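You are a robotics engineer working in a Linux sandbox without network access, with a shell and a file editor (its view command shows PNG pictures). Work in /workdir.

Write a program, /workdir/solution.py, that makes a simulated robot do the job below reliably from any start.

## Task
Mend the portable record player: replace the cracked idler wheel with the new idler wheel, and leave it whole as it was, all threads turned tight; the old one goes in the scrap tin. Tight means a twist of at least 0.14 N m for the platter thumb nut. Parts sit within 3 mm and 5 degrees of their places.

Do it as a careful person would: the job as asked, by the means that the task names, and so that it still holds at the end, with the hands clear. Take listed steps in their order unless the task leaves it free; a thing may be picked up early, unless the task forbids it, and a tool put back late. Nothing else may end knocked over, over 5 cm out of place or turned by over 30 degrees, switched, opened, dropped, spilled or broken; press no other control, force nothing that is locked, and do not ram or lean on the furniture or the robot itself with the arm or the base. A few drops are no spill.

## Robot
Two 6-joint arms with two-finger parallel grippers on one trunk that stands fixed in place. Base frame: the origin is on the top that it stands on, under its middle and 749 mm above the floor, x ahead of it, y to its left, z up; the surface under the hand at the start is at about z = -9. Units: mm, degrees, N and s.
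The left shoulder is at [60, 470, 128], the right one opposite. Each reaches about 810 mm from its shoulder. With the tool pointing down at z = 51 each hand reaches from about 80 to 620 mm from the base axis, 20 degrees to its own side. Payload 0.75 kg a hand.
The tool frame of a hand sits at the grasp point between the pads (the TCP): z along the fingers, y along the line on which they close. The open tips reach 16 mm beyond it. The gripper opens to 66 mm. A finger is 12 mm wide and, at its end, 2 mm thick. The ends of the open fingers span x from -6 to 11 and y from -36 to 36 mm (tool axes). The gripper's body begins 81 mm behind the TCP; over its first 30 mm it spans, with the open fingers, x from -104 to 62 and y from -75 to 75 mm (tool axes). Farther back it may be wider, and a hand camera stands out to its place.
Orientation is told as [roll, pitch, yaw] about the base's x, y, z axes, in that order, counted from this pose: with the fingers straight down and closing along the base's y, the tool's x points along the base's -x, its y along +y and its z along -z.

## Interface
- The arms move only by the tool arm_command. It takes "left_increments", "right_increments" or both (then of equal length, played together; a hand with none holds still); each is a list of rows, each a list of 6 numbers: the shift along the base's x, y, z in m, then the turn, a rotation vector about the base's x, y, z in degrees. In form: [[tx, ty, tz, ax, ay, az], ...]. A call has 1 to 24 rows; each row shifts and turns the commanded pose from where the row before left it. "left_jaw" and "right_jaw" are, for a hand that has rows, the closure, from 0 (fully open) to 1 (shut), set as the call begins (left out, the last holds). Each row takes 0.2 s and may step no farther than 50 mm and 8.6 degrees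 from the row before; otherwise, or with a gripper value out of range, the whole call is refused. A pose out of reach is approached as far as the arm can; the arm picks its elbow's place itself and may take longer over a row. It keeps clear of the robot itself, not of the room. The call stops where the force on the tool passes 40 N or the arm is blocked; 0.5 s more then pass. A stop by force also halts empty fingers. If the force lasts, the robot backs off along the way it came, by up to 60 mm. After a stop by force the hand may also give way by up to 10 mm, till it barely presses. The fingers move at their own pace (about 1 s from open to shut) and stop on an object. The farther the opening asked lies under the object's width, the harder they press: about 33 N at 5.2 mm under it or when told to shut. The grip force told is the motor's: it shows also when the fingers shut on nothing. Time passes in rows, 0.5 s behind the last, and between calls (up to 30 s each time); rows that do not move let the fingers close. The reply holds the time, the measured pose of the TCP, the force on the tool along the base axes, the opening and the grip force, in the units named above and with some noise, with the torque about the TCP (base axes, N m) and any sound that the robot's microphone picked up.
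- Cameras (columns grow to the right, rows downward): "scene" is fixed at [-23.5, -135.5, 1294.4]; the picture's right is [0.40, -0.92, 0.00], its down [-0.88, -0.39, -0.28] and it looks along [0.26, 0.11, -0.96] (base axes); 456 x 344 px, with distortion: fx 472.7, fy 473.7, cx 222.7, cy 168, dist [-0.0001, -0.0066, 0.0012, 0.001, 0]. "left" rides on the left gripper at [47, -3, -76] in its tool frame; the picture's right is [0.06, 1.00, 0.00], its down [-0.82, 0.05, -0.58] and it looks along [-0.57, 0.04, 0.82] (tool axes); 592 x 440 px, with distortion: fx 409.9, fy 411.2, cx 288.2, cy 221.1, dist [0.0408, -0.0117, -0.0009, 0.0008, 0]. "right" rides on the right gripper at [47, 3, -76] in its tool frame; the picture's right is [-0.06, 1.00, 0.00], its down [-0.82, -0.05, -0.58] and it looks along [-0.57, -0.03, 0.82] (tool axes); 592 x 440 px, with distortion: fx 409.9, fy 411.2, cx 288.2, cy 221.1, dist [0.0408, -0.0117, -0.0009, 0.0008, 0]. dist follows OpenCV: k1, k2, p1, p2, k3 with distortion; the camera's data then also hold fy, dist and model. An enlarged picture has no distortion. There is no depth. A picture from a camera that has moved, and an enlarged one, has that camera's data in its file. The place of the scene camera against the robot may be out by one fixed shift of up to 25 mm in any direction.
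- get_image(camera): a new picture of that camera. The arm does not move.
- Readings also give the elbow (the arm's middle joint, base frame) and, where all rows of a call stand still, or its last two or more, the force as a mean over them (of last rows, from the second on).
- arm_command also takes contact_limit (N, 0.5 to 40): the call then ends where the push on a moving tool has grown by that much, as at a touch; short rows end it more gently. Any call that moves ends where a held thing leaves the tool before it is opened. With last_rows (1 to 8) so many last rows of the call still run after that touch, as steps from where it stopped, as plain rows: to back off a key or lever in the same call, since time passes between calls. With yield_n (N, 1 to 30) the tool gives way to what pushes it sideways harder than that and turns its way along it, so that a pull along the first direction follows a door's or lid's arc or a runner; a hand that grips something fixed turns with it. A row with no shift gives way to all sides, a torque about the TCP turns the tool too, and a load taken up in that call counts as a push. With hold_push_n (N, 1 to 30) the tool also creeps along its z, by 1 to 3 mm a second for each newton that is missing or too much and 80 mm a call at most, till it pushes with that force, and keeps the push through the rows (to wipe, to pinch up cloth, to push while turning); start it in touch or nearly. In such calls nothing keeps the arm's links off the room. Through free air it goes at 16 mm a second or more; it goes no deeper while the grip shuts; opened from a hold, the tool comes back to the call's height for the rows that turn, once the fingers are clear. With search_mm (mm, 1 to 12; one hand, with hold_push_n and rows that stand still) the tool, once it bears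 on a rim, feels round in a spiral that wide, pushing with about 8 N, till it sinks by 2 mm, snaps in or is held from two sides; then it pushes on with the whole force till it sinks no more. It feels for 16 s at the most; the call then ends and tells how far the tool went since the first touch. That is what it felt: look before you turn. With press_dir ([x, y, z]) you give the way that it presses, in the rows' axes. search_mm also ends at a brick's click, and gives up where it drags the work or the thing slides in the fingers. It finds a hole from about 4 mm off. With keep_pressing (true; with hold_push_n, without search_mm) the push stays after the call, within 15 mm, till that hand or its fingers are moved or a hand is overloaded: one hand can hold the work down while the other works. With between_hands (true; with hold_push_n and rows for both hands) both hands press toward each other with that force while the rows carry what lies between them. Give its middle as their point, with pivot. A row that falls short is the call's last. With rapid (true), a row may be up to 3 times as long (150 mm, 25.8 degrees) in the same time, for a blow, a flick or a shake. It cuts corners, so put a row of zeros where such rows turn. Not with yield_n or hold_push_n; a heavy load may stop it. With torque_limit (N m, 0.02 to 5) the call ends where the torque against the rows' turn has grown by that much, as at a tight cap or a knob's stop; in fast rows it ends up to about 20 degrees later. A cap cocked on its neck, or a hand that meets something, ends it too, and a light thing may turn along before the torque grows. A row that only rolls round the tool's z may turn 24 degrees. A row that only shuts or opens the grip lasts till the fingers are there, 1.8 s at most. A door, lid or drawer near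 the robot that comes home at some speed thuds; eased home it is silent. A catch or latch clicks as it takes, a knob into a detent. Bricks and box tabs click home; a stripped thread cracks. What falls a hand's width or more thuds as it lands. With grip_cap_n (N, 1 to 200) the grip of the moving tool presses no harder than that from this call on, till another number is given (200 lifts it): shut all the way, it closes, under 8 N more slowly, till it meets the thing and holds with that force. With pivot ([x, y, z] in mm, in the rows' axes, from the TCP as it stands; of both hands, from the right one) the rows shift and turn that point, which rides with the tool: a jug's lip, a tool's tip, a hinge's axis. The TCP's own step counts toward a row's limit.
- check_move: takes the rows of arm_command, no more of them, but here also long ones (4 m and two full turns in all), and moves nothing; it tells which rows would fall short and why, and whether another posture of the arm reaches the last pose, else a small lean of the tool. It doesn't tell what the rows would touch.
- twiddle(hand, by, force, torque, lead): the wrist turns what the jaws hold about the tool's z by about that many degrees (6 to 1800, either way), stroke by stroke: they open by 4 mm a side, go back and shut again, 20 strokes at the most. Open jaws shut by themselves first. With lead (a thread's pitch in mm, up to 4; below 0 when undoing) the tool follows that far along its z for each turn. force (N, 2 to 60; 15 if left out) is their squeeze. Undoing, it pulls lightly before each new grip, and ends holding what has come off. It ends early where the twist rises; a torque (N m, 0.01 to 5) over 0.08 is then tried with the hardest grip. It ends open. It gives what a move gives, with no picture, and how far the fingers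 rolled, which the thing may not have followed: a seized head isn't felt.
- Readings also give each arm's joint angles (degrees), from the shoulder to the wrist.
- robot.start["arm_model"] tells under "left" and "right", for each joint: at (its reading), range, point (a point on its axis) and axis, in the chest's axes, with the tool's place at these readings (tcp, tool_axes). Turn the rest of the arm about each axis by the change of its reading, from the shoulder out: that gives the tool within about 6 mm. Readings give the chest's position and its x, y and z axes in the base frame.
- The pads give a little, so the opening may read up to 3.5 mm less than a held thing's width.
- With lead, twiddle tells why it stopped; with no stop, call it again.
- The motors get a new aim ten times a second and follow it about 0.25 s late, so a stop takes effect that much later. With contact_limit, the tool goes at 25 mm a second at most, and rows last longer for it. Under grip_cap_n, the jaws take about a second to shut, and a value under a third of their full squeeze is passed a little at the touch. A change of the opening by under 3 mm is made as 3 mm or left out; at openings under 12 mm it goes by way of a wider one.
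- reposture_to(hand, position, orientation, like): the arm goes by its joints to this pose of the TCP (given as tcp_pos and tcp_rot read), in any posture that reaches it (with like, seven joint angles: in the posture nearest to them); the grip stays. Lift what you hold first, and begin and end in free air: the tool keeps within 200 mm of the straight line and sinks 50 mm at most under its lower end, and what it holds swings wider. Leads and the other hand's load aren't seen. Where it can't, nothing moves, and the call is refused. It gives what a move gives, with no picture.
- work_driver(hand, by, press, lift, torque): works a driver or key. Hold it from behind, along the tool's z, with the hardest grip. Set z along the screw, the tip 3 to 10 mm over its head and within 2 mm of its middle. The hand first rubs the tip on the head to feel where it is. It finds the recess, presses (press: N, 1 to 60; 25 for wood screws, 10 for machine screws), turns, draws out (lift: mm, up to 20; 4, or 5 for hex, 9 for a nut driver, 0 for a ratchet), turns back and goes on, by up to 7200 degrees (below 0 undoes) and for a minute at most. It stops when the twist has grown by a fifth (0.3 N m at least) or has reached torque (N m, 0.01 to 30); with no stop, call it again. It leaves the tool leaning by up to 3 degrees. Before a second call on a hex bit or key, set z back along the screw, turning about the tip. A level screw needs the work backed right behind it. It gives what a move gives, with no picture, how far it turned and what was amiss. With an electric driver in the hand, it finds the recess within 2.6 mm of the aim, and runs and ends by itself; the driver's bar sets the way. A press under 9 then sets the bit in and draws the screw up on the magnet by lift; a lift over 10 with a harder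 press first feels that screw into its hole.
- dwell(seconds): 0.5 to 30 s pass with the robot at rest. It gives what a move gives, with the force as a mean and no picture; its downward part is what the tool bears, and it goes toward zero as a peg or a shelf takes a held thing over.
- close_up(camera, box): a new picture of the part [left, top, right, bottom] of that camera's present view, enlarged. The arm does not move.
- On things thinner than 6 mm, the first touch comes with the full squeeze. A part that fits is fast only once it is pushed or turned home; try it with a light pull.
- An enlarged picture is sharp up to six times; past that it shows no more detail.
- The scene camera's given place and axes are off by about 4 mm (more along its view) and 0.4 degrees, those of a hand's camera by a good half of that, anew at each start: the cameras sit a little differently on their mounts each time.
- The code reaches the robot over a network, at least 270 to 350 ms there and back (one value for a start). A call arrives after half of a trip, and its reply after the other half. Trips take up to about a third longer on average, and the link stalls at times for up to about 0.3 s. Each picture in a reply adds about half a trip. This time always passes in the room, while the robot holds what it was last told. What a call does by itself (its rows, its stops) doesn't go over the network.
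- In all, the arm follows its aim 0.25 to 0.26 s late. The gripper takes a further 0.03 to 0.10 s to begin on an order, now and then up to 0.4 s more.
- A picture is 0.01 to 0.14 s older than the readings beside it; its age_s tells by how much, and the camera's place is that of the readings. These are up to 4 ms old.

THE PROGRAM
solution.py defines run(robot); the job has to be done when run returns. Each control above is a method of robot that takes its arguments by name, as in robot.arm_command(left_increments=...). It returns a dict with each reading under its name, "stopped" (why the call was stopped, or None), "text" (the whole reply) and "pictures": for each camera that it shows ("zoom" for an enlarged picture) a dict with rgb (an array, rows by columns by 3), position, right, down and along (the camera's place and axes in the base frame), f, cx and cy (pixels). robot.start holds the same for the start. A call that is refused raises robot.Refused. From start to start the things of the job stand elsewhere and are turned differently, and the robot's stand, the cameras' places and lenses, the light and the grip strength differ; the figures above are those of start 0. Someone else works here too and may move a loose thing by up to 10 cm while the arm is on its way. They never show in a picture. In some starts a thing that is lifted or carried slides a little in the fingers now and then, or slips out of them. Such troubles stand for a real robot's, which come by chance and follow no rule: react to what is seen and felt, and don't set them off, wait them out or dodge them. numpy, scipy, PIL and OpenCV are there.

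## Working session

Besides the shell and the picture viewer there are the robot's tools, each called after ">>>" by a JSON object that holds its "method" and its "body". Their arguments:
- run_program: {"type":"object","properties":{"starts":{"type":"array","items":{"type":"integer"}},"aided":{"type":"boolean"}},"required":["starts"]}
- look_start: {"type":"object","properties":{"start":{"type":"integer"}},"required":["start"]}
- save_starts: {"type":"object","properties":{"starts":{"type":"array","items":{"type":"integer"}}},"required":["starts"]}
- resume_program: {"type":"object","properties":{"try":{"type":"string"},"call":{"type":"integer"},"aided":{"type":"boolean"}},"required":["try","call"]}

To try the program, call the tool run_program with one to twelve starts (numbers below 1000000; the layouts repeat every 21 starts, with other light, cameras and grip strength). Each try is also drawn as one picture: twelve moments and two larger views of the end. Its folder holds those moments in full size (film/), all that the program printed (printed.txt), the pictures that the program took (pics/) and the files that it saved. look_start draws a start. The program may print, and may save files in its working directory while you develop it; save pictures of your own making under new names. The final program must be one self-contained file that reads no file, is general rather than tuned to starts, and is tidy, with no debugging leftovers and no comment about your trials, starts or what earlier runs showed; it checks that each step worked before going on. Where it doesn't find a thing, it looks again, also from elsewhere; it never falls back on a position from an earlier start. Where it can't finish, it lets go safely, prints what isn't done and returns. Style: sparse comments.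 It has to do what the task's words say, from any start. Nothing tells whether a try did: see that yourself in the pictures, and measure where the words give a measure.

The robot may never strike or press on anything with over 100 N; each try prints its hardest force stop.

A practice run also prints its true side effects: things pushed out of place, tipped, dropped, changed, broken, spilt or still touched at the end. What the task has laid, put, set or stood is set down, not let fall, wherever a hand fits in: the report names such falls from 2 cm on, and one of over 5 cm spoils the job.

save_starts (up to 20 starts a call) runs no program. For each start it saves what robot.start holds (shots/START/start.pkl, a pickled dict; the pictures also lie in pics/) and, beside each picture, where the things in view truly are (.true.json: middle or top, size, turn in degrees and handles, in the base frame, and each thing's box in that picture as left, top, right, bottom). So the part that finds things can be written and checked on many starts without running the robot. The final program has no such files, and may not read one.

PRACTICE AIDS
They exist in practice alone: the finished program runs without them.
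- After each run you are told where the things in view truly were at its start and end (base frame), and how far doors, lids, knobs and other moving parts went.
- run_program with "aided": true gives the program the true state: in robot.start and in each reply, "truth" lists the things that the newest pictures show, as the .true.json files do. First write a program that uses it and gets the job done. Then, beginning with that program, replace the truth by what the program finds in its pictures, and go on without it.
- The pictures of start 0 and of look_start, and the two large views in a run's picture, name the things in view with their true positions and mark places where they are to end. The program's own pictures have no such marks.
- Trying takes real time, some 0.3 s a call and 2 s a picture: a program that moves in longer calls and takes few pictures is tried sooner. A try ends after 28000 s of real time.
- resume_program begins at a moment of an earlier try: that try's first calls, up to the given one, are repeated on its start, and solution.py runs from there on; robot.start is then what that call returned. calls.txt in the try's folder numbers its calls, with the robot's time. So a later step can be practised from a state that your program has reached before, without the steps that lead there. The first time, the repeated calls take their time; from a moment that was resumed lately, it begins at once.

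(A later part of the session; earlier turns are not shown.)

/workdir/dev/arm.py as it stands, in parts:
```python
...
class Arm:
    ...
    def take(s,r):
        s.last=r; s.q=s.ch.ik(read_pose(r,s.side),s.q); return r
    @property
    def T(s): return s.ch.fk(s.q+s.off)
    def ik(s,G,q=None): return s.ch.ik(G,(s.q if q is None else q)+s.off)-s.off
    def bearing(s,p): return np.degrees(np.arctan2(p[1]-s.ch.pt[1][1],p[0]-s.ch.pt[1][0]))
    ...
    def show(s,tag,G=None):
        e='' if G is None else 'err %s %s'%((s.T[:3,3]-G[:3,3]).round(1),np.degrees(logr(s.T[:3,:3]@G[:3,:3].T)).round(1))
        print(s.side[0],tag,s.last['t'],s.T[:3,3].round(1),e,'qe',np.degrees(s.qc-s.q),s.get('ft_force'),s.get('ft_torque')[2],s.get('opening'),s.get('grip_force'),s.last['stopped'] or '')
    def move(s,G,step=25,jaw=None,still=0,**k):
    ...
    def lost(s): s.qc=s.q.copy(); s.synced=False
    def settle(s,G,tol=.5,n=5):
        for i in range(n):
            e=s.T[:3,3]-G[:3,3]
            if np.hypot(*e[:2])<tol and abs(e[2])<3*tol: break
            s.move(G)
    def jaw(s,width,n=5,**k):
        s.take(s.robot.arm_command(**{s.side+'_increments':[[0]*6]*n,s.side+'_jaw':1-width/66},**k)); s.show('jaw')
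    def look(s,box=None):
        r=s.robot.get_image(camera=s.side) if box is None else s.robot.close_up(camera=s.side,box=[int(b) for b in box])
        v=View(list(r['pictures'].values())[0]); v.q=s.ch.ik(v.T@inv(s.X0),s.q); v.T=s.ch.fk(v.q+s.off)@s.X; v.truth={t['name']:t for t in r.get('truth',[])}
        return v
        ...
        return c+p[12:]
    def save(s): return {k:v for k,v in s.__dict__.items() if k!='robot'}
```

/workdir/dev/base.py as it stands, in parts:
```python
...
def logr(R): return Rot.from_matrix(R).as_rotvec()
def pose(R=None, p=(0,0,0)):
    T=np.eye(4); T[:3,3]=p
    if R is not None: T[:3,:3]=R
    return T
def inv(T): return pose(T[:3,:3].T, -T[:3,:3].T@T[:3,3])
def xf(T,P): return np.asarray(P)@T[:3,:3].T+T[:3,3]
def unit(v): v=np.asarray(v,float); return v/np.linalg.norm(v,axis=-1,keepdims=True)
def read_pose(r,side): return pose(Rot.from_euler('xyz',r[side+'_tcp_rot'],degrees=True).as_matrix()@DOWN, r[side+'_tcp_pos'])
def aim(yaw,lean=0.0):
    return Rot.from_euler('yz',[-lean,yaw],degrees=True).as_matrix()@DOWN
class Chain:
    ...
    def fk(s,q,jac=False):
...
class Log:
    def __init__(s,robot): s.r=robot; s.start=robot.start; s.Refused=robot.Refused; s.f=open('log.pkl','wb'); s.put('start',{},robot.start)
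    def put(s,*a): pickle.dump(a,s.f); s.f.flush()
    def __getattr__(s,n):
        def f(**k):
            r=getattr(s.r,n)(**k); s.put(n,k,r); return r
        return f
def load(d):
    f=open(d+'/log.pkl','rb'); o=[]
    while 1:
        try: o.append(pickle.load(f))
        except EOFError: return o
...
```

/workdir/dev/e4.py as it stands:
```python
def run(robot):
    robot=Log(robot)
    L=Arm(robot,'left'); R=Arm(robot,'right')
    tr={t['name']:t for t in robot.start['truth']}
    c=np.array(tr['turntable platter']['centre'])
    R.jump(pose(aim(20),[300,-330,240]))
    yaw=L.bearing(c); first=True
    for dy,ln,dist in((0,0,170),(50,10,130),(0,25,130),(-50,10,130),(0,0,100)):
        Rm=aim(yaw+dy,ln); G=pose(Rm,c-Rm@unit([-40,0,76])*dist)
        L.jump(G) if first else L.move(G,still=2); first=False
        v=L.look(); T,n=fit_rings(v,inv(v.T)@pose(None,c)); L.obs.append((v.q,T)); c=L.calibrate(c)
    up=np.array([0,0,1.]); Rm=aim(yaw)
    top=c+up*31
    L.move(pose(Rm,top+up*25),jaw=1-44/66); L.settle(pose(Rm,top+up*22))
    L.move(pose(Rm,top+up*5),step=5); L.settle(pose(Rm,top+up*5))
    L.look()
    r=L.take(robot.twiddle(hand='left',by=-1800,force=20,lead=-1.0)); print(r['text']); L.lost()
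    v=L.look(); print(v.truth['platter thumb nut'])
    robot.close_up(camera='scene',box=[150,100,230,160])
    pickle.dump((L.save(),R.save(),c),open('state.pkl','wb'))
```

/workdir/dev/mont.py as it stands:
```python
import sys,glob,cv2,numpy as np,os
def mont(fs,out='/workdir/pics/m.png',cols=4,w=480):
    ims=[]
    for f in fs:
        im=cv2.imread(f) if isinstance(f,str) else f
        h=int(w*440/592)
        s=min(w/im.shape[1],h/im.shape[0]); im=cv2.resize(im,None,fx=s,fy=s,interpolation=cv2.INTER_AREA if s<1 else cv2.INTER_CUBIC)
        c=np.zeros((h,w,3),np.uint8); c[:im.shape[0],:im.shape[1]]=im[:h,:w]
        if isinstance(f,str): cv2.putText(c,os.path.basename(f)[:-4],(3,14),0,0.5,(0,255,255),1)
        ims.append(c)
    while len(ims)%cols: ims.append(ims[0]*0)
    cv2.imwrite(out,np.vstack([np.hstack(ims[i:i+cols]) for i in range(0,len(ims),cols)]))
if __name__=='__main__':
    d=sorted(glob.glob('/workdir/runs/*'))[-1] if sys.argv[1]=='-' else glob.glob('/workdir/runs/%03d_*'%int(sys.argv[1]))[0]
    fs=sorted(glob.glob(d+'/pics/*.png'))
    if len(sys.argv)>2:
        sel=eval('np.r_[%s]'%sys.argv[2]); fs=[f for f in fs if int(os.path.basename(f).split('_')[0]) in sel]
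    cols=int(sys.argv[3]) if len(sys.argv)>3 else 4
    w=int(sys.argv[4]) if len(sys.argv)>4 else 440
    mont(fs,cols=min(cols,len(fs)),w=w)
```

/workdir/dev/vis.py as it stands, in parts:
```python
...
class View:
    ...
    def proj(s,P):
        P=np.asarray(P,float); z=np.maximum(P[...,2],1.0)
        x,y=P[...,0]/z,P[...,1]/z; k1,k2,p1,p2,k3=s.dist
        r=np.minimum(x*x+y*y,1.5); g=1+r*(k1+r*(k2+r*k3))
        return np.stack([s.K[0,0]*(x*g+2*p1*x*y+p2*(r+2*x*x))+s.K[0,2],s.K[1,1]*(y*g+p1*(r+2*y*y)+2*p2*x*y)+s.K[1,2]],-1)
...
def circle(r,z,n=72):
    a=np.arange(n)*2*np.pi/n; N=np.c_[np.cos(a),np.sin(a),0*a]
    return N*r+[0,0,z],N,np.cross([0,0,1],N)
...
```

View /workdir/pics/m.png

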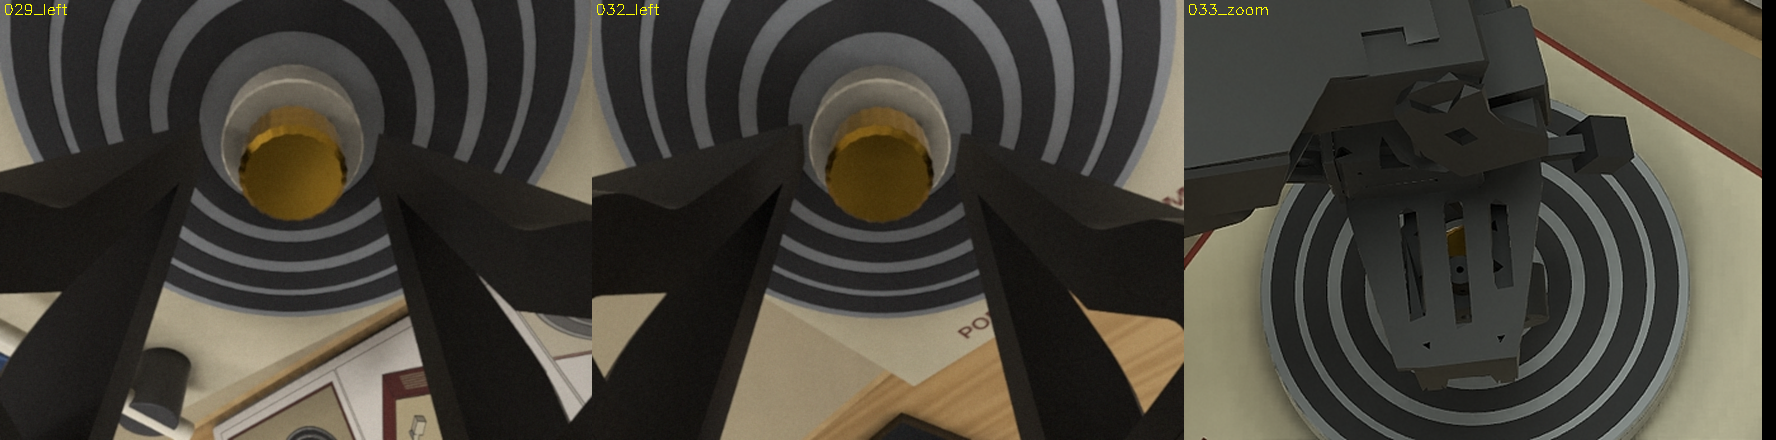

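```bash
cd /workdir/dev; python3 - <<'E'
s=open('arm.py').read()
s=s.replace("if k!='robot'}","if k not in('robot','ch')}")
s+='''
    def joints(s,dq,step=8,jaw=None,still=0,**k):
        dq=np.radians(dq); n=int(np.ceil(np.degrees(np.abs(dq).max())/step)); rows=[]; A=s.ch.fk(s.qc)
        for i in range(1,n+1):
            B=s.ch.fk(s.qc+dq*i/n); rows.append(list(np.r_[(B[:3,3]-A[:3,3])/1000,np.degrees(logr(B[:3,:3]@A[:3,:3].T))])); A=B
        rows+=[[0]*6]*still
        if jaw is not None: k[s.side+'_jaw']=jaw
        s.qc=s.qc+dq
        while rows:
            r=s.take(s.robot.arm_command(**{s.side+'_increments':rows[:24]},**k)); rows=rows[24:]
            if r['stopped'] or 'out of reach' in r['text']:
                s.show('STOP'); s.lost(); return r
        s.show('jt'); return r
    def roll(s,to,step=20,**k): return s.joints([0,0,0,0,0,s.sg*to-np.degrees(s.qc[5])],step,**k)
def keep(name,robot,*arms,**k):
    pickle.dump((robot.start,[a.save() for a in arms],k),open(name+'.pkl','wb')); print('KEEP',name,robot.n)
def back(robot,path):
    st,sv,k=pickle.load(open('/workdir/runs/'+path+'.pkl','rb')); now=robot.start; robot.start=st
    A=[Arm(robot,x['side']) for x in sv]
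    for a,x in zip(A,sv): a.__dict__.update(x)
    return A,k
'''
open('arm.py','w').write(s)
s=open('base.py').read()
s=s.replace("s.r=robot; s.start","s.n=0; s.r=robot; s.start").replace("s.put(n,k,r); return r","s.put(n,k,r); s.n+=1; return r")
open('base.py','w').write(s)
s=open('e4.py').read()
s=s[:s.index("    L.move(pose(Rm,top+up*25)")]+'''    L.move(pose(Rm,top+up*25),jaw=1-44/66)
    L.move(pose(Rm,top+up*5),step=5); L.settle(pose(Rm,top+up*5),tol=1)
    keep('a',robot,L,R,c=c)
    for i in range(8):
        L.roll(-150); L.jaw(0,grip_cap_n=20); L.roll(150,step=15)
        z=L.T[2,3]; e=np.degrees(L.qc-L.q)[1]
        L.joints([0,-3.0-e,0,0,0,0],step=1)
        v=L.look(); print(v.truth['platter thumb nut'],L.T[2,3]-z)
        if L.T[2,3]-z>3: break
        L.joints([0,2.0,0,0,0,0],step=1); L.jaw(38)
    keep('b',robot,L,R,c=c)
    L.move(pose(Rm,top+up*40),step=5); L.look()
    robot.close_up(camera='scene',box=[150,100,230,160])
    keep('c',robot,L,R,c=c)
'''
open('e4.py','w').write(s)
E
cat base.py vis.py arm.py e4.py > ../solution.py
```

```text
(no output)
```

>>> {"method": "run_program", "body": {"starts": [0], "aided": true}}

```text
start 0: the program crashed; ended at 153 s after 70 calls; force stops 0; side effects: none; picture: runs/009_start0/film.png
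truly, at the start (base frame, mm): portable record player middle [334.0, 89.0, 54.0], turned -100.0 degrees; new idler wheel middle [281.0, -180.0, 12.0], turned -95.0 degrees; turntable platter middle [348.0, 122.0, 83.0], turned -100.0 degrees; platter thumb nut middle [348.0, 122.0, 106.0], turned -100.0 degrees; phono scrap top [369.0, -198.0, 4.0], turned -89.0 degrees; record player project board middle [356.0, 56.0, 2.0], turned -94.0 degrees; scrap tin middle [369.0, -198.0, 11.0], turned -89.0 degrees; record player leaflet middle [625.0, 39.0, 124.0], turned -94.0 degrees
truly, at the end (base frame, mm): portable record player middle [334.0, 89.0, 54.0], turned -100.0 degrees; new idler wheel middle [281.0, -180.0, 12.0], turned -95.0 degrees; turntable platter middle [348.0, 122.0, 83.0], turned -100.0 degrees; platter thumb nut middle [348.0, 123.0, 112.0], turned 131.0 degrees; phono scrap top [369.0, -198.0, 4.0], turned -89.0 degrees; record player project board middle [356.0, 56.0, 2.0], turned -94.0 degrees; scrap tin middle [369.0, -198.0, 11.0], turned -89.0 degrees; record player leaflet middle [625.0, 39.0, 124.0], turned -94.0 degrees
38.1 0.0 
l jaw 126.2 [337.9 124.5 119.5]  qe [-0.01 -1.01 -0.1  -0.05  0.18  0.05] [0.5, -0.9, 0.8] 0.0 24.9 19.3 
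l jt 131.0 [336.9 124.  119.9]  qe [ -0.16  -0.94  -0.14  -0.08   0.15 360.49] [-1.2, -0.7, 1.3] -0.02 24.6 18.6 
l jt 132.4 [337.  124.  120.3]  qe [ -0.17  -2.99  -0.08  -0.04   0.09 359.87] [11.0, -14.0, -2.8] -0.04 24.6 18.1 
{'name': 'platter thumb nut', 'centre': [348.0, 122.0, 112.0], 'size': [26.0, 26.0, 14.0], 'yaw': -166.0, 'tilt': 0, 'foot_top_z': [105.0, 119.0]} 0.3990070913043269
l jt 134.2 [336.9 124.  120. ]  qe [ -0.18  -0.99  -0.14  -0.04   0.14 359.86] [-1.3, 0.7, 0.2] 0.02 24.6 18.7 
l jaw 136.2 [337.2 124.2 120. ]  qe [ -0.19  -1.02  -0.09   0.1    0.09 359.91] [-0.8, 1.1, -1.2] 0.01 37.8 0.0 
l jt 140.0 [337.2 125.  120.2]  qe [-0.09 -0.98 -0.12  0.03 -0.02 -0.56] [-3.4, 3.2, -1.4] 0.01 37.8 0.0 
l jaw 142.4 [337.  124.8 120.2]  qe [-0.15 -1.02 -0.06  0.1  -0.11 -0.25] [-5.4, 5.4, 0.8] 0.03 24.9 18.8 
l jt 147.3 [337.1 124.7 120.3]  qe [ -0.17  -0.98  -0.1    0.12  -0.03 360.32] [-2.6, 1.5, 0.3] -0.05 24.9 18.3 
l jt 148.7 [337.  125.1 122.7]  qe [ -0.05  -2.66  -0.13  -0.1   -0.12 360.  ] [3.7, -4.7, -4.4] 0.02 24.9 18.4 
{'name': 'platter thumb nut', 'centre': [348.0, 123.0, 114.0], 'size': [26.0, 26.0, 14.0], 'yaw': 132.0, 'tilt': 1, 'foot_top_z': [107.0, 121.0]} 2.443155533073849
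l jt 150.4 [337.1 125.  122.5]  qe [ -0.08  -0.66  -0.17  -0.01  -0.03 360.04] [0.0, 0.7, 1.2] -0.01 24.9 18.2 
l jaw 152.4 [337.3 125.1 122.5]  qe [  0.02  -0.66  -0.18  -0.16   0.01 360.19] [2.1, -3.0, 2.9] 0.01 37.8 0.0 
KEEP b 69
Traceback (most recent call last):
  File "solution.py", line 245, in run
    L.move(pose(Rm,top+up*40),step=5); L.look()
    ~~~~~~^^^^^^^^^^^^^^^^^^^^^^^^^^^
  File "solution.py", line 168, in move
    r=s.take(s.robot.arm_command(**{s.side+'_increments':rows[:24]},**k)); rows=rows[24:]
             ~~~~~~~~~~~~~~~~~~~^^^^^^^^^^^^^^^^^^^^^^^^^^^^^^^^^^^^^^^^
  File "solution.py", line 50, in f
    r=getattr(s.r,n)(**k); s.put(n,k,r); s.n+=1; return r
Refused: row 1 steps farther than a row can; nothing moved
```

```bash
cd /workdir; cat $(ls -d runs/* | tail -1)/printed.txt | tr -s ' ' | tail -n +10; python3 dev/mont.py - 18:90 4 400
```

```text
l mv 22.0 [337. 125. 138.5] err [-0. -0.1 -0.3] [ 0.3 -0. -0. ] qe [-0.25 -0.35 -0.46 0.08 -0.51 -0.45] [-7.1, 8.2, -0.4] 0.03 44.1 0.2 
l mv 23.6 [337. 124.9 119.5] err [-0.1 -0.3 0.7] [-0. -0.1 0. ] qe [-0.23 -0.18 0.1 0.33 -0.37 -0.47] [1.1, -1.8, 4.4] 0.01 44.1 0.1 
KEEP a 13
l jt 26.0 [337.4 125.1 117.3] qe [-0.12 -0.36 -0.07 0.16 -0.07 -0.94] [-1.0, 2.0, 0.7] 0.03 44.1 0.0 
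l jaw 28.6 [337.2 124.9 117.3] qe [-0.14 -0.38 -0.05 0.12 -0.09 -0.24] [-4.2, 3.3, 0.3] -0.03 24.9 19.2 
l jt 33.5 [337. 124.9 117.8] qe [ -0.05 -0.35 0.02 -0.11 -0.23 360.92] [-1.8, 1.7, 7.5] -0.1 24.9 19.5 
l jt 34.9 [337.1 125. 118.3] qe [ -0.08 -2.87 -0.09 -0.03 -0.1 360.17] [10.6, -12.4, -2.7] -0.02 24.9 19.3 
{'name': 'platter thumb nut', 'centre': [348.0, 122.0, 107.0], 'size': [26.0, 26.0, 14.0], 'yaw': -163.0, 'tilt': 0, 'foot_top_z': [100.0, 114.0]} 0.47144423227709353
l jt 36.6 [337. 124.9 118.1] qe [ -0.08 -0.82 -0.2 -0.06 0.06 359.87] [4.2, -5.8, 4.0] -0.06 24.9 19.4 
l jaw 38.6 [337.2 125.4 117.8] qe [ -0.08 -0.81 -0.28 0.07 0.08 359.93] [4.3, -6.2, 2.1] 0.02 37.8 0.1 
l jt 42.5 [337. 126.6 117.8] qe [-0. -0.79 -0.3 0.09 -0.15 -0.7 ] [-1.5, 0.5, 0.4] 0.0 37.8 0.0 
l jaw 44.9 [336.6 125.2 117.5] qe [-0.16 -0.81 -0.33 0.09 0.11 -0.35] [-2.8, 4.0, 0.2] -0.01 25.2 19.2 
l jt 49.7 [336.9 125.4 118.2] qe [ -0.06 -0.79 -0.22 -0.04 -0.05 360.29] [-4.0, 4.9, 0.6] -0.03 25.2 19.4 
l jt 51.1 [336.9 125.3 118.6] qe [ -0.12 -2.96 -0.21 0.07 -0.05 360. ] [7.2, -8.9, -5.8] -0.03 25.2 19.1 
{'name': 'platter thumb nut', 'centre': [348.0, 122.0, 108.0], 'size': [26.0, 26.0, 14.0], 'yaw': 135.0, 'tilt': 0, 'foot_top_z': [101.0, 115.0]} 0.39227436193334597
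l jt 52.8 [336.9 125.3 118.3] qe [ -0.12 -0.98 -0.24 0.07 0. 360. ] [4.0, -4.7, 5.9] -0.01 25.2 19.4 
l jaw 54.9 [337.3 124.9 117.7] qe [ -0.1 -0.97 -0.39 0.05 0.36 360.02] [5.0, -6.1, 2.8] 0.02 38.1 0.1 
l jt 58.7 [336.1 126.5 117.7] qe [-0.02 -0.99 -0.34 -0.09 -0.24 -0.87] [-1.4, 2.1, -0.5] 0.04 38.1 0.0 
l jaw 61.1 [336. 125.7 117.8] qe [-0.13 -0.98 -0.35 -0.02 -0.09 -0.3 ] [0.7, -2.3, 0.7] 0.03 24.6 18.3 
l jt 65.9 [336.8 126.1 118. ] qe [ -0.05 -1.01 -0.25 0.05 -0.18 360.57] [-4.1, 4.9, 1.0] -0.07 24.0 19.3 
l jt 67.2 [336.9 126.1 118.3] qe [ -0.06 -2.99 -0.2 0.07 -0.23 360.16] [0.5, -1.4, -9.2] -0.04 24.0 19.7 
{'name': 'platter thumb nut', 'centre': [348.0, 122.0, 109.0], 'size': [26.0, 26.0, 14.0], 'yaw': 74.0, 'tilt': 0, 'foot_top_z': [102.0, 116.0]} 0.29925804439773174
l jt 68.9 [336.8 126. 118. ] qe [ -0.08 -1.01 -0.24 0.1 -0.17 359.73] [3.8, -4.0, 5.5] -0.03 24.0 19.7 
l jaw 70.9 [337.5 125.2 117.8] qe [ -0.11 -1.04 -0.23 0.18 0.12 359.67] [5.3, -5.4, 2.2] 0.02 38.1 0.1 
l jt 74.7 [337.7 125.3 117.9] qe [-0.08 -1.04 -0.2 0.18 0.11 -0.89] [4.4, -5.4, 1.8] -0.01 38.1 0.1 
l jaw 77.1 [337.1 124.9 117.8] qe [-0.12 -1.01 -0.27 0.05 0.19 -0.29] [-0.3, -0.2, 0.3] -0.02 24.9 18.8 
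l jt 82.0 [336.9 125. 118.6] qe [ -0.11 -0.94 -0.22 -0.02 0.04 360.54] [-1.2, 1.7, 0.1] -0.04 24.9 18.6 
l jt 83.5 [337. 125. 118.9] qe [ -0.14 -3.05 -0.09 0.08 -0.13 359.88] [5.9, -8.3, -4.7] -0.04 24.9 18.0 
{'name': 'platter thumb nut', 'centre': [348.0, 122.0, 109.0], 'size': [26.0, 26.0, 14.0], 'yaw': 14.0, 'tilt': 0, 'foot_top_z': [102.0, 116.0]} 0.3194321524140946
l jt 85.2 [337. 125. 118.6] qe [ -0.11 -1.01 -0.21 0.02 0.04 359.92] [4.6, -7.9, 4.5] 0.04 24.9 18.2 
l jaw 87.2 [337. 125.7 118.5] qe [ -0.1 -1.02 -0.2 0.13 -0.13 359.9 ] [-1.9, 2.6, -1.2] 0.05 37.8 0.0 
l jt 91.0 [336.9 125. 118.4] qe [-0.11 -1.06 -0.17 0.01 -0.01 -0.48] [2.4, -3.5, 1.2] 0.01 37.8 0.1 
l jaw 93.5 [337.2 125. 118.4] qe [-0.1 -1.04 -0.2 0.04 0.09 -0.17] [-4.2, 2.4, -0.8] 0.01 24.9 19.1 
l jt 98.3 [336.9 124.8 119.1] qe [ -0.1 -0.95 -0.2 -0.07 0.05 360.56] [0.6, -0.5, 0.9] -0.04 24.9 18.6 
l jt 99.8 [336.9 124.8 119.4] qe [ -0.14 -3.04 -0.08 0.02 -0.11 359.99] [7.4, -9.4, -3.8] 0.0 24.9 19.0 
{'name': 'platter thumb nut', 'centre': [348.0, 122.0, 110.0], 'size': [26.0, 26.0, 14.0], 'yaw': -48.0, 'tilt': 0, 'foot_top_z': [103.0, 117.0]} 0.319484698382297
l jt 101.5 [336.9 124.8 119.2] qe [ -0.07 -1.02 -0.15 -0.13 -0.02 360.1 ] [0.7, -2.4, 2.0] 0.0 24.9 19.2 
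l jaw 103.5 [337.2 125. 119.2] qe [ -0.09 -1.05 -0.1 0.01 -0.08 360.14] [-0.4, 0.8, -0.1] 0.02 37.8 0.0 
l jt 107.4 [337.1 125.3 119.1] qe [-0.12 -1.08 -0.07 0.13 -0.18 -0.92] [-3.0, 3.4, -1.4] 0.07 37.8 0.0 
l jaw 109.8 [337.4 124.7 119.2] qe [-0.12 -1.06 -0.09 0.1 0.03 -0.21] [-3.4, 4.1, -0.6] -0.03 24.0 20.0 
l jt 114.7 [337. 124.4 120. ] qe [ -0.16 -1. -0.03 0.02 -0.07 360.46] [-0.3, 0.0, 0.7] -0.09 24.0 19.8 
l jt 116.2 [337. 124.4 120.3] qe [ -0.13 -3.01 0.05 -0.04 -0.18 360.11] [8.8, -11.3, -3.8] -0.09 24.0 19.6 
{'name': 'platter thumb nut', 'centre': [348.0, 122.0, 111.0], 'size': [26.0, 26.0, 14.0], 'yaw': -108.0, 'tilt': 0, 'foot_top_z': [104.0, 118.0]} 0.30654305789471437
l jt 117.9 [337. 124.4 120. ] qe [ -0.14 -1.03 0.01 -0.02 -0.12 359.79] [0.6, -1.0, 0.5] -0.05 24.0 19.4 
l jaw 119.9 [337.3 124.6 120. ] qe [ -0.14 -1. -0.03 0.07 -0.06 359.77] [1.1, -0.9, 1.1] 0.0 38.1 0.1 
l jt 123.7 [337.2 125.5 119.6] qe [-0.03 -1.07 0. -0.02 -0.3 -0.8 ] [-2.8, 3.2, -1.2] 0.03 38.1 0.0 
l jaw 126.2 [337.9 124.5 119.5] qe [-0.01 -1.01 -0.1 -0.05 0.18 0.05] [0.5, -0.9, 0.8] 0.0 24.9 19.3 
l jt 131.0 [336.9 124. 119.9] qe [ -0.16 -0.94 -0.14 -0.08 0.15 360.49] [-1.2, -0.7, 1.3] -0.02 24.6 18.6 
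l jt 132.4 [337. 124. 120.3] qe [ -0.17 -2.99 -0.08 -0.04 0.09 359.87] [11.0, -14.0, -2.8] -0.04 24.6 18.1 
{'name': 'platter thumb nut', 'centre': [348.0, 122.0, 112.0], 'size': [26.0, 26.0, 14.0], 'yaw': -166.0, 'tilt': 0, 'foot_top_z': [105.0, 119.0]} 0.3990070913043269
l jt 134.2 [336.9 124. 120. ] qe [ -0.18 -0.99 -0.14 -0.04 0.14 359.86] [-1.3, 0.7, 0.2] 0.02 24.6 18.7 
l jaw 136.2 [337.2 124.2 120. ] qe [ -0.19 -1.02 -0.09 0.1 0.09 359.91] [-0.8, 1.1, -1.2] 0.01 37.8 0.0 
l jt 140.0 [337.2 125. 120.2] qe [-0.09 -0.98 -0.12 0.03 -0.02 -0.56] [-3.4, 3.2, -1.4] 0.01 37.8 0.0 
l jaw 142.4 [337. 124.8 120.2] qe [-0.15 -1.02 -0.06 0.1 -0.11 -0.25] [-5.4, 5.4, 0.8] 0.03 24.9 18.8 
l jt 147.3 [337.1 124.7 120.3] qe [ -0.17 -0.98 -0.1 0.12 -0.03 360.32] [-2.6, 1.5, 0.3] -0.05 24.9 18.3 
l jt 148.7 [337. 125.1 122.7] qe [ -0.05 -2.66 -0.13 -0.1 -0.12 360. ] [3.7, -4.7, -4.4] 0.02 24.9 18.4 
{'name': 'platter thumb nut', 'centre': [348.0, 123.0, 114.0], 'size': [26.0, 26.0, 14.0], 'yaw': 132.0, 'tilt': 1, 'foot_top_z': [107.0, 121.0]} 2.443155533073849
l jt 150.4 [337.1 125. 122.5] qe [ -0.08 -0.66 -0.17 -0.01 -0.03 360.04] [0.0, 0.7, 1.2] -0.01 24.9 18.2 
l jaw 152.4 [337.3 125.1 122.5] qe [ 0.02 -0.66 -0.18 -0.16 0.01 360.19] [2.1, -3.0, 2.9] 0.01 37.8 0.0 
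KEEP b 69
Traceback (most recent call last):
 File "solution.py", line 245, in run
 L.move(pose(Rm,top+up*40),step=5); L.look()
 ~~~~~~^^^^^^^^^^^^^^^^^^^^^^^^^^^
 File "solution.py", line 168, in move
 r=s.take(s.robot.arm_command(**{s.side+'_increments':rows[:24]},**k)); rows=rows[24:]
 ~~~~~~~~~~~~~~~~~~~^^^^^^^^^^^^^^^^^^^^^^^^^^^^^^^^^^^^^^^^
 File "solution.py", line 50, in f
 r=getattr(s.r,n)(**k); s.put(n,k,r); s.n+=1; return r
Refused: row 1 steps farther than a row can; nothing moved
```

View /workdir/pics/m.png

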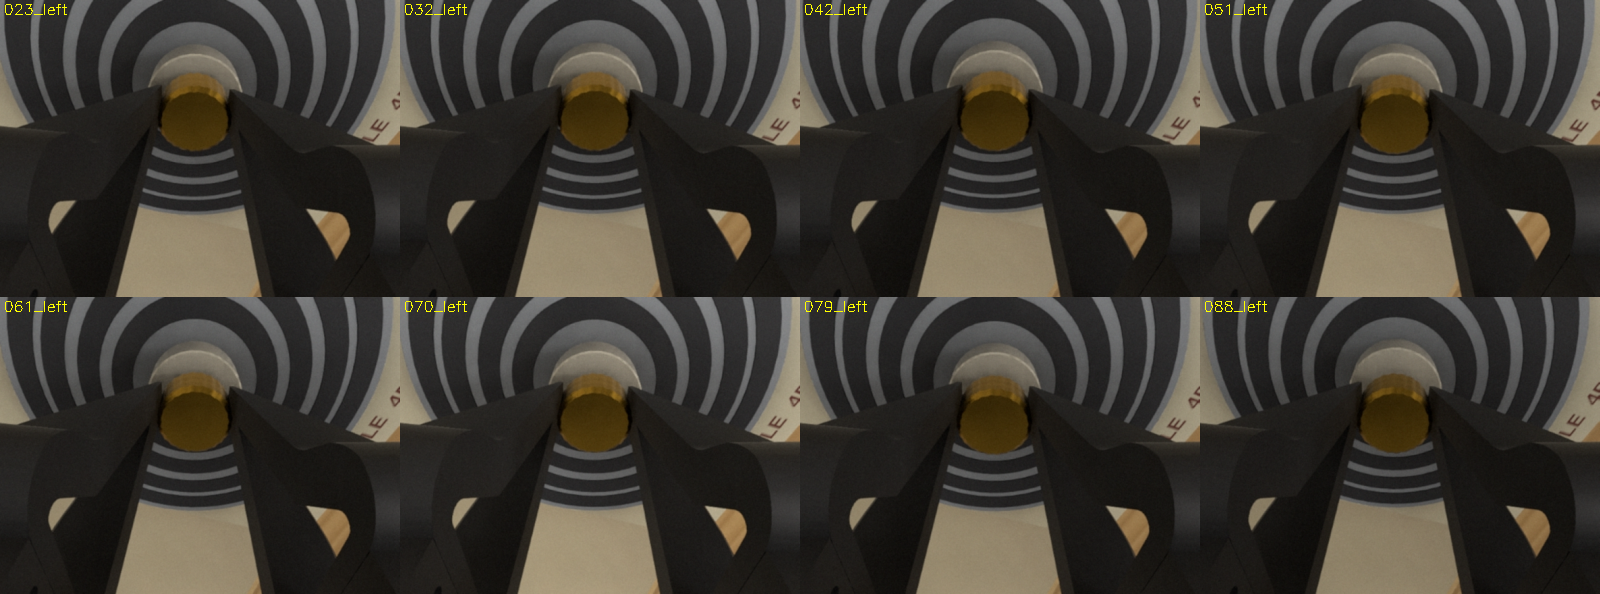

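```bash
cd /workdir/dev; python3 - <<'E'
s=open('arm.py').read()
s=s.replace("s.q=s.ch.ik(read_pose(r,s.side),s.q); return r","s.q=s.ch.ik(read_pose(r,s.side),np.radians(r[s.side+'_joint angles'])[s.ch.use]); return r")
s=s.replace("    for a,x in zip(A,sv): a.__dict__.update(x)","    for a,x in zip(A,sv): a.__dict__.update(x); a.take(a.last)")
s+='''
import builtins
def print(*a): builtins.print(*a,file=open('o.txt','a'))
'''
open('arm.py','w').write(s)
E
cat > e5.py <<'E'
def run(robot):
    robot=Log(robot)
    (L,R),k=back(robot,'009_start0/b'); c=k['c']
    up=np.array([0,0,1.]); yaw=L.bearing(c); Rm=aim(yaw); top=c+up*31
    L.roll(0); L.jaw(0,grip_cap_n=20)
    L.move(pose(Rm,top+up*50),step=8); L.look()
    zb=c[2]-83
    p=np.array([290,400,zb+20.]); Rn=aim(L.bearing(p))
    L.move(pose(Rn,[*p[:2],top[2]+40]),step=40); L.move(pose(Rn,p+up*12)); 
    for i in range(5): L.move(pose(Rn,p+up*(6-3*i)),step=2)
    v=L.look(); print(v.truth['platter thumb nut'])
    L.jaw(56); L.move(pose(Rn,p+up*60)); v=L.look(); print(v.truth['platter thumb nut'])
    L.move(pose(Rn,p+up*140)); L.move(pose(Rm,c+up*60),step=40); L.look([200,60,380,195])
    L.move(pose(Rm,c+up*19),step=8); L.settle(pose(Rm,c+up*19),tol=1)
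    L.jaw(0,grip_cap_n=200); L.look()
    keep('d',robot,L,R,c=c)
    for h in (5,15,30,60):
        L.move(pose(Rm,c+up*(19+h)),step=5); print([t for t in L.last['truth'] if t['name']=='turntable platter'])
    L.look()
    p=np.array([410,345,zb+34.]); Rn=aim(L.bearing(p))
    L.move(pose(Rn,[*p[:2],c[2]+79]),step=30); L.move(pose(Rn,p+up*14)); 
    for i in range(5): L.move(pose(Rn,p+up*(6-3*i)),step=2)
    L.jaw(66); L.move(pose(Rn,p+up*130)); v=L.look(); print(v.truth['turntable platter'])
    keep('e',robot,L,R,c=c)
    for dy,ln,dist in((0,-10,170),(50,10,100),(0,25,100),(-50,10,100)):
        Rv=aim(yaw+dy,ln); G=pose(Rv,c-Rv@unit([-55,0,76])*dist+up*15)
        L.move(G,still=2); L.look(); L.look([170,80,410,260])
    keep('f',robot,L,R,c=c)
E
cat base.py vis.py arm.py e5.py > ../solution.py
```

```text
(no output)
```

>>> {"method": "resume_program", "body": {"try": "runs/009_start0", "call": 69, "aided": true}}

```text
start 0: the program ran to its end; ended at 228 s after 50 calls; force stops 0; side effects: none; picture: runs/010_start0/film.png
truly, at the start (base frame, mm): portable record player middle [334.0, 89.0, 54.0], turned -100.0 degrees; new idler wheel middle [281.0, -180.0, 12.0], turned -95.0 degrees; turntable platter middle [348.0, 122.0, 83.0], turned -100.0 degrees; platter thumb nut middle [348.0, 122.0, 106.0], turned -100.0 degrees; phono scrap top [369.0, -198.0, 4.0], turned -89.0 degrees; record player project board middle [356.0, 56.0, 2.0], turned -94.0 degrees; scrap tin middle [369.0, -198.0, 11.0], turned -89.0 degrees; record player leaflet middle [625.0, 39.0, 124.0], turned -94.0 degrees
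truly, at the end (base frame, mm): portable record player middle [334.0, 89.0, 54.0], turned -100.0 degrees; new idler wheel middle [281.0, -180.0, 12.0], turned -95.0 degrees; turntable platter middle [424.0, 341.0, 15.0], turned -67.0 degrees; platter thumb nut middle [303.0, 397.0, 7.0], turned 169.0 degrees; cracked idler wheel middle [309.0, 161.0, 72.0], turned -100.0 degrees; phono scrap top [369.0, -198.0, 4.0], turned -89.0 degrees; record player project board middle [356.0, 56.0, 2.0], turned -94.0 degrees; scrap tin middle [369.0, -198.0, 11.0], turned -89.0 degrees; record player leaflet middle [625.0, 39.0, 124.0], turned -94.0 degrees
```

```bash
cd /workdir; cat $(ls -d runs/* | tail -1)/o.txt | tr -s ' '; python3 dev/mont.py - 1:290 4 440
```

```text
l jt 154.9 [338.1 125.2 122.2] qe [-0. -0.74 -0.11 0.12 0.02 -1.04] [-0.3, 2.0, 0.8] 0.03 37.8 0.1 
l jaw 157.3 [337.7 124.4 122.3] qe [-0.03 -0.75 -0.08 -0.05 0.09 -0.12] [5.3, -5.7, 6.6] 0.01 25.2 17.3 
l mv 159.5 [336.2 125.7 158.7] err [-0.8 0.6 -5. ] [ 0.5 0.3 -0.3] qe [ 0.11 -2.4 -1.02 -0. 0.38 0.46] [0.0, 0.2, -7.2] -0.06 25.2 17.3 
l mv 162.4 [290.1 398.3 156.8] err [ 0.1 -1.7 3. ] [-0.3 -0.8 -0.3] qe [-0.51 -1.6 0.19 0.18 0.37 -0.34] [8.6, -3.5, 0.3] 0.0 25.2 17.0 
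l mv 164.7 [291. 400.4 33.2] err [1. 0.4 1.4] [-0.5 -0.3 0.2] qe [ 0.16 0.12 0.13 -0.27 -0.31 0.3 ] [1.2, -0.9, 5.8] -0.07 25.2 17.5 
l mv 166.3 [290.4 399.6 25.5] err [ 0.4 -0.4 -0.3] [-0.1 -0.1 0.2] qe [ 0.15 -0.17 0.13 -0.15 -0.17 0.16] [-0.9, 0.9, 2.3] 0.05 25.2 17.3 
l mv 167.5 [290.5 399.2 22.6] err [ 0.5 -0.8 -0.2] [ 0.1 0.2 -0.2] qe [ 0.02 -0.39 0.39 -0.06 -0.48 -0.28] [-0.2, -0.1, 3.8] 0.0 25.2 17.2 
l mv 168.7 [291.2 400.6 20.4] err [1.2 0.6 0.6] [ 0.1 -0.2 0.2] qe [-0.22 -0.08 0.24 0.13 -0.32 0.03] [1.3, -0.5, 5.9] 0.02 25.2 17.7 
l mv 169.9 [290.9 398.8 17.3] err [ 0.9 -1.2 0.5] [-0.1 -0.2 -0.1] qe [ 0.04 -0.12 0.26 0.15 -0.28 -0.36] [1.4, 1.2, 9.8] 0.02 25.2 17.2 
l mv 171.2 [291.1 399.2 16.7] err [ 1.1 -0.8 2.9] [-0.2 -0.2 -0.6] qe [-0.32 0.34 0.38 -0.24 -0.74 0.31] [-1.6, -4.1, 15.8] -0.11 25.2 17.6 
{'name': 'platter thumb nut', 'centre': [303.0, 397.0, 7.0], 'size': [26.0, 26.0, 14.0], 'yaw': 169.0, 'tilt': 0, 'foot_top_z': [0.0, 14.0]}
l jaw 173.9 [289. 391.8 15.8] qe [-1.11 0.27 0.21 -2.04 -0.29 -0.19] [-3.8, -13.9, 15.2] 0.32 54.0 0.0 
l mv 175.5 [291.4 400.7 80.5] err [1.4 0.7 0.7] [-0.2 -0.7 0.1] qe [-0.01 -1.62 -0.91 -0.13 0.8 -0.1 ] [0.9, -1.3, -8.1] 0.08 56.1 0.0 
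{'name': 'platter thumb nut', 'centre': [303.0, 397.0, 7.0], 'size': [26.0, 26.0, 14.0], 'yaw': 169.0, 'tilt': 0, 'foot_top_z': [0.0, 14.0]}
l mv 177.6 [289.7 399.9 160.7] err [-0.3 -0.1 0.9] [ 0.1 -0.3 0.2] qe [ 0.01 -1.52 -0.87 0.06 0.54 -0.15] [1.8, 0.5, -6.3] -0.02 56.1 0.0 
l mv 180.0 [336.2 127. 139.3] err [-0.9 1.8 -3.5] [0.5 0.6 0.1] qe [ 0.3 -0.21 -1.11 0.08 0.26 -0.32] [-8.9, 10.3, -3.4] 0.0 56.1 0.0 
l mv 182.5 [336.9 123.9 99.7] err [-0.1 -1.3 -2.1] [ 0.3 0. -0.6] qe [ 0.01 -0.47 0.37 0.11 -0.52 -0.03] [1.5, -1.6, 4.4] 0.01 56.1 0.1 
l mv 183.8 [337.2 123.8 99.5] err [ 0.1 -1.3 -2.3] [-0.1 0.2 -0.1] qe [-0.18 -2.09 0.37 0.02 -0.33 0.4 ] [5.5, -9.4, 4.0] -0.1 56.1 0.1 
l mv 184.8 [337.2 124.8 99.7] err [ 0.1 -0.3 -2.1] [0.2 0.3 0. ] qe [-0.14 -2.13 0.47 -0.23 0.2 0.3 ] [9.0, -11.0, 1.2] 0.01 56.1 0.1 
l jaw 187.0 [336.5 126.5 99.7] qe [-0.07 -1.88 0.08 -0.23 0.24 0.07] [4.5, -7.5, -0.4] 0.04 37.2 32.6 
KEEP d 23
l mv 188.9 [336.6 125.3 104.1] err [-0.4 0.1 -2.7] [ 0.6 0.2 -0. ] qe [ 0.12 -2.18 -0.74 0.08 0.07 -0.45] [-2.7, 4.9, -8.3] 0.02 37.2 32.5 
[{'name': 'turntable platter', 'centre': [348.0, 122.0, 88.0], 'size': [160.0, 160.0, 30.0], 'yaw': -99.0, 'tilt': 0, 'foot_top_z': [72.0, 103.0]}]
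l mv 190.3 [336.6 125.4 111.5] err [-0.5 0.3 -5.3] [ 1. 0.7 -0.2] qe [-0.19 -2.66 -0.44 0.27 -0.39 -0.16] [-3.2, 3.0, -9.7] 0.0 37.2 32.2 
[{'name': 'turntable platter', 'centre': [348.0, 122.0, 95.0], 'size': [160.0, 160.0, 30.0], 'yaw': -99.0, 'tilt': 1, 'foot_top_z': [78.0, 111.0]}]
l mv 192.2 [337. 125.9 125. ] err [-0.1 0.7 -6.8] [0.5 0.6 0.5] qe [-0.08 -2.79 -0.96 0.13 0.19 -0.14] [0.6, -2.0, -8.1] -0.04 37.2 32.9 
[{'name': 'turntable platter', 'centre': [348.0, 122.0, 108.0], 'size': [160.0, 160.0, 30.0], 'yaw': -98.0, 'tilt': 0, 'foot_top_z': [93.0, 124.0]}]
l mv 194.6 [337.2 124.3 157.1] err [ 0.2 -0.8 -4.7] [ 0.5 0.5 -0.1] qe [ 0.19 -3.12 -0.6 -0.09 -0.08 -0.23] [0.8, -0.3, -9.5] 0.04 37.2 32.6 
[{'name': 'turntable platter', 'centre': [348.0, 121.0, 141.0], 'size': [160.0, 160.0, 30.0], 'yaw': -99.0, 'tilt': 0, 'foot_top_z': [125.0, 156.0]}]
l mv 197.5 [410.2 346. 161.5] err [ 0.2 1. -0.3] [ 0. -0.3 -0.1] qe [-0.1 -2.47 -0.07 0.01 -0.11 -0.21] [13.3, -5.5, -0.1] 0.03 37.2 32.4 
l mv 199.6 [409.6 344.3 46.6] err [-0.4 -0.7 -1.2] [0.1 0.1 0.3] qe [ 0.05 -0.36 0.05 0.27 -0.24 -0.24] [1.7, -0.2, 1.2] 0.04 37.2 33.0 
l mv 201.2 [410. 345. 38.1] err [-0. 0. -1.7] [0.1 0.1 0.3] qe [-0.16 -0.5 0.04 0.27 -0.13 -0.58] [1.2, -0.3, 3.1] 0.01 37.2 32.7 
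l mv 202.2 [410.4 344.8 35.7] err [ 0.4 -0.2 -1.1] [0.1 0.1 0.3] qe [-0.16 -0.6 0.17 0.27 -0.2 -0.59] [0.7, -1.7, 2.6] 0.04 37.2 32.9 
l mv 203.2 [410.5 344.7 33.5] err [ 0.5 -0.3 -0.3] [0. 0.1 0.3] qe [-0.17 -0.53 0.25 0.27 -0.35 -0.59] [1.2, -0.5, 1.6] 0.0 37.2 32.1 
l mv 204.4 [410.6 344.7 31. ] err [ 0.6 -0.3 0.2] [-0. -0.1 0.2] qe [-0.17 -0.4 0.16 0.27 -0.2 -0.48] [3.2, -1.6, 6.3] -0.02 37.2 32.8 
l mv 205.7 [410.6 344.7 30.9] err [ 0.6 -0.3 3.1] [-0. -0.1 0.2] qe [-0.17 -0.07 0.35 0.27 -0.69 -0.48] [0.9, -1.0, 12.8] -0.03 37.2 32.5 
l jaw 207.9 [413.5 349. 31.1] qe [ 0.63 -0.04 0.35 0.22 -0.34 0.45] [1.8, 1.9, 9.0] -0.17 65.7 0.0 
l mv 210.1 [409.1 342.9 166.3] err [-0.9 -2.1 2.5] [-0.3 -0.6 0.2] qe [-0.06 -2.01 -0.96 0.15 0.4 -0.24] [0.8, -0.1, -6.0] 0.02 66.0 0.0 
{'name': 'turntable platter', 'centre': [424.0, 341.0, 15.0], 'size': [160.0, 160.0, 30.0], 'yaw': -67.0, 'tilt': 0, 'foot_top_z': [0.0, 31.0]}
KEEP e 38
l mv 213.8 [290.7 182.8 251.1] err [ 0.1 -0.2 0.4] [-0.2 -0.2 -0.1] qe [ 0.09 -0.23 -0.89 0.28 0.39 -0.23] [-8.0, 9.9, -7.6] 0.01 66.0 0.0 
l mv 218.2 [265.6 127. 168.1] err [0.3 0.4 0.7] [-0.2 -0. -0. ] qe [ 0.2 -0.14 -0.03 -0.17 -0.1 0.16] [1.5, -1.9, 4.6] -0.04 66.0 0.1 
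l mv 222.4 [282.3 193.1 150.8] err [-0.1 -0.2 4.4] [-0.5 -0.4 -0. ] qe [-0.2 -1.74 0.13 0.33 -0.23 -0.32] [5.9, -9.8, 1.8] -0.03 66.0 0.1 
l mv 226.7 [351.3 195.1 167.3] err [ 0.3 -0.5 -0.1] [-0.2 -0.3 0.2] qe [-0.22 -0.11 -1.05 -0.12 0.7 -0.45] [-9.3, 6.9, -4.6] 0.07 66.0 0.1 
KEEP f 50
```

View /workdir/pics/m.png

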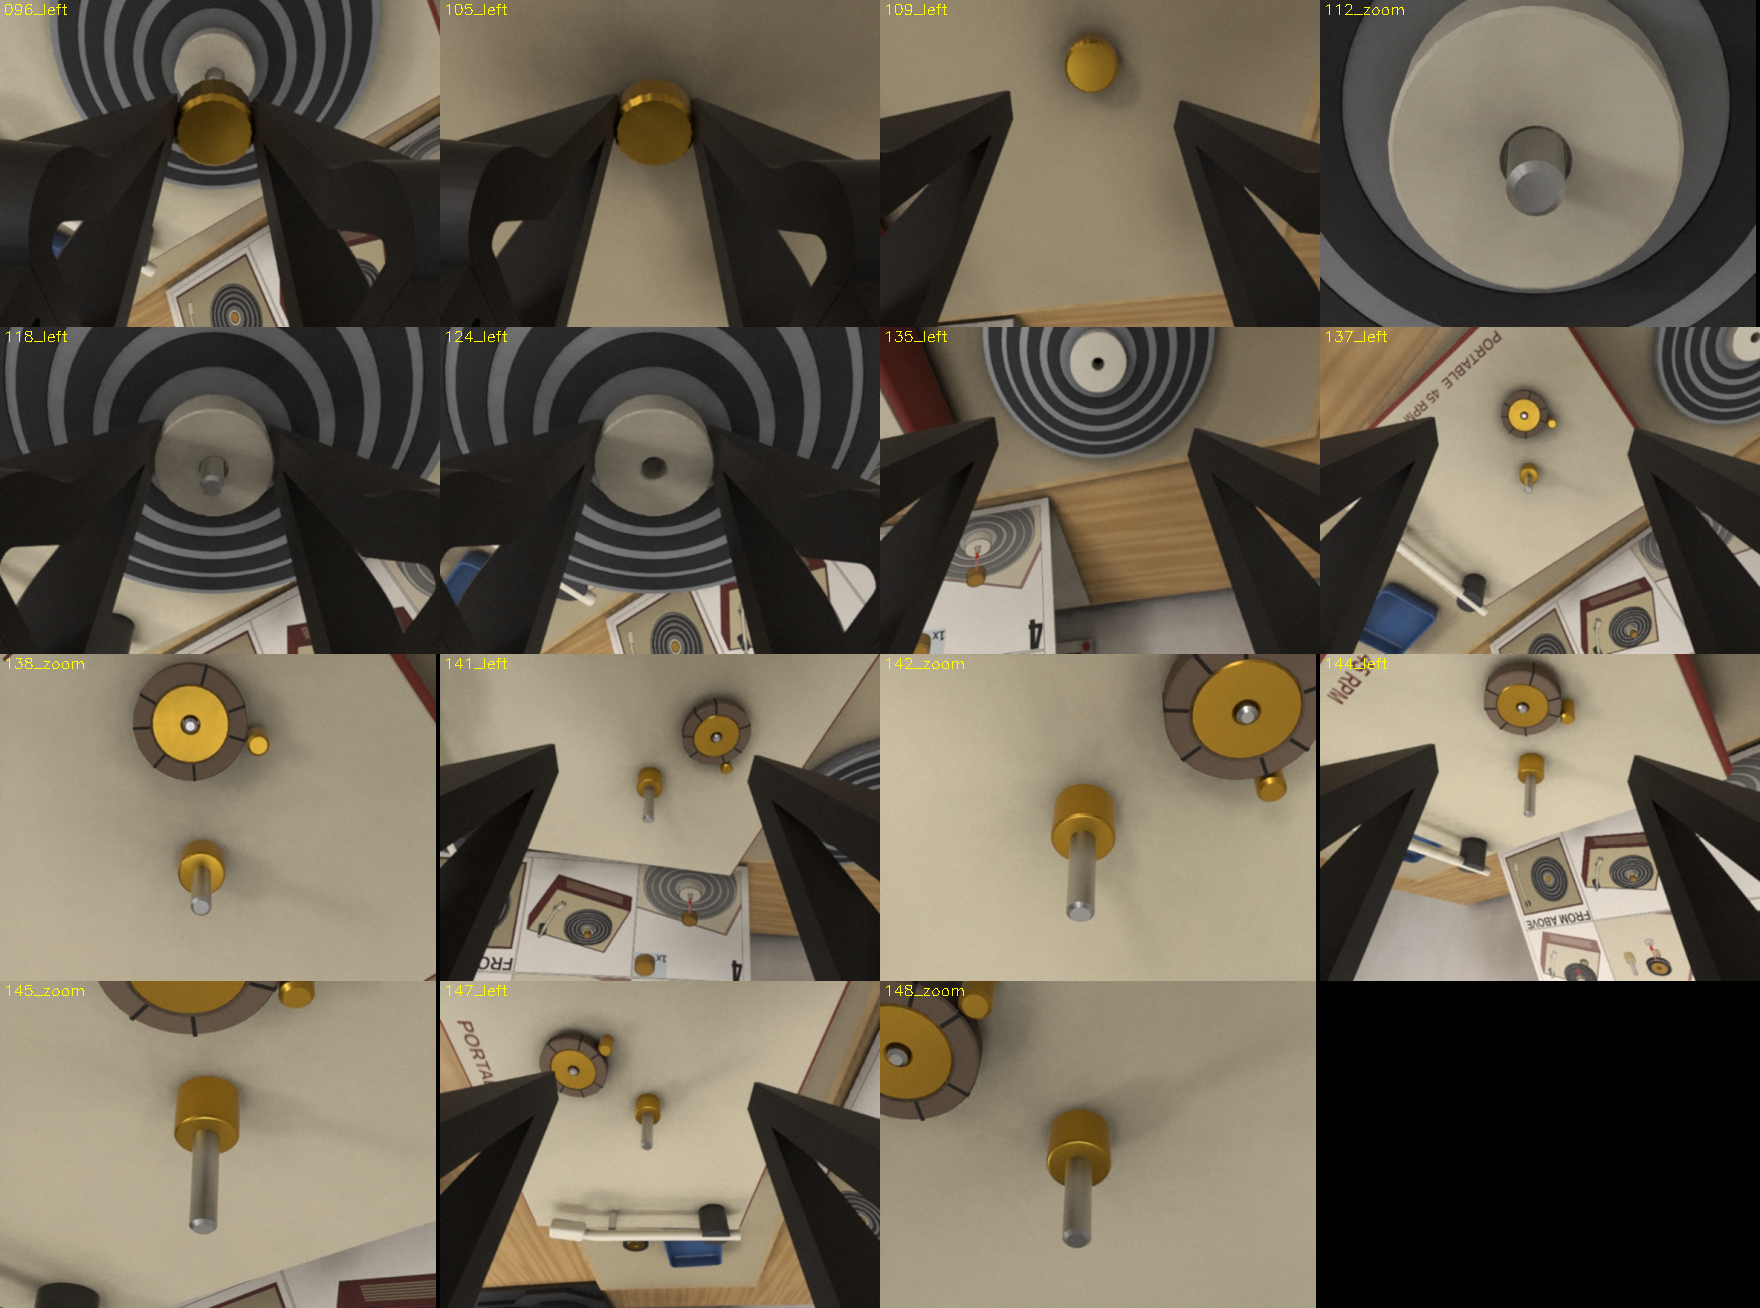

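```bash
cd /workdir/dev; cat > a5.py <<'E'
exec(open('base.py').read()); exec(open('vis.py').read())
np.set_printoptions(precision=2,suppress=True,linewidth=200)
lg=load('../runs/006_start10'); st=lg[0][2]
ims=[]
for side in ('left','right'):
    V=[View(r['pictures'][side]) for n,k,r in lg if n=='get_image' and k['camera']==side][:16]
    m=np.mean([v.gray for v in V],0); ims.append(np.sqrt(m/200)*255)
    if side=='left':
        X=inv(Chain(st,side).T0)@View(st['pictures'][side]).T; v=V[0]
        pts=v.proj(xf(inv(X),[[x,y,16] for x in(-6,6) for y in(-33,33)])); print(pts)
im=cv2.cvtColor(cv2.resize(np.clip(ims[0],0,255).astype(np.uint8),None,fx=2.5,fy=2.5,interpolation=cv2.INTER_CUBIC),cv2.COLOR_GRAY2BGR)
for p in pts: cv2.circle(im,tuple(((p+.5)*2.5).astype(int)),3,(0,0,255),-1)
cv2.imwrite('../pics/m.png',im[200:])
E
python3 a5.py
```

```text
[[160.94 176.18]
 [418.79 189.49]
 [154.66 131.2 ]
 [431.05 146.4 ]]
```

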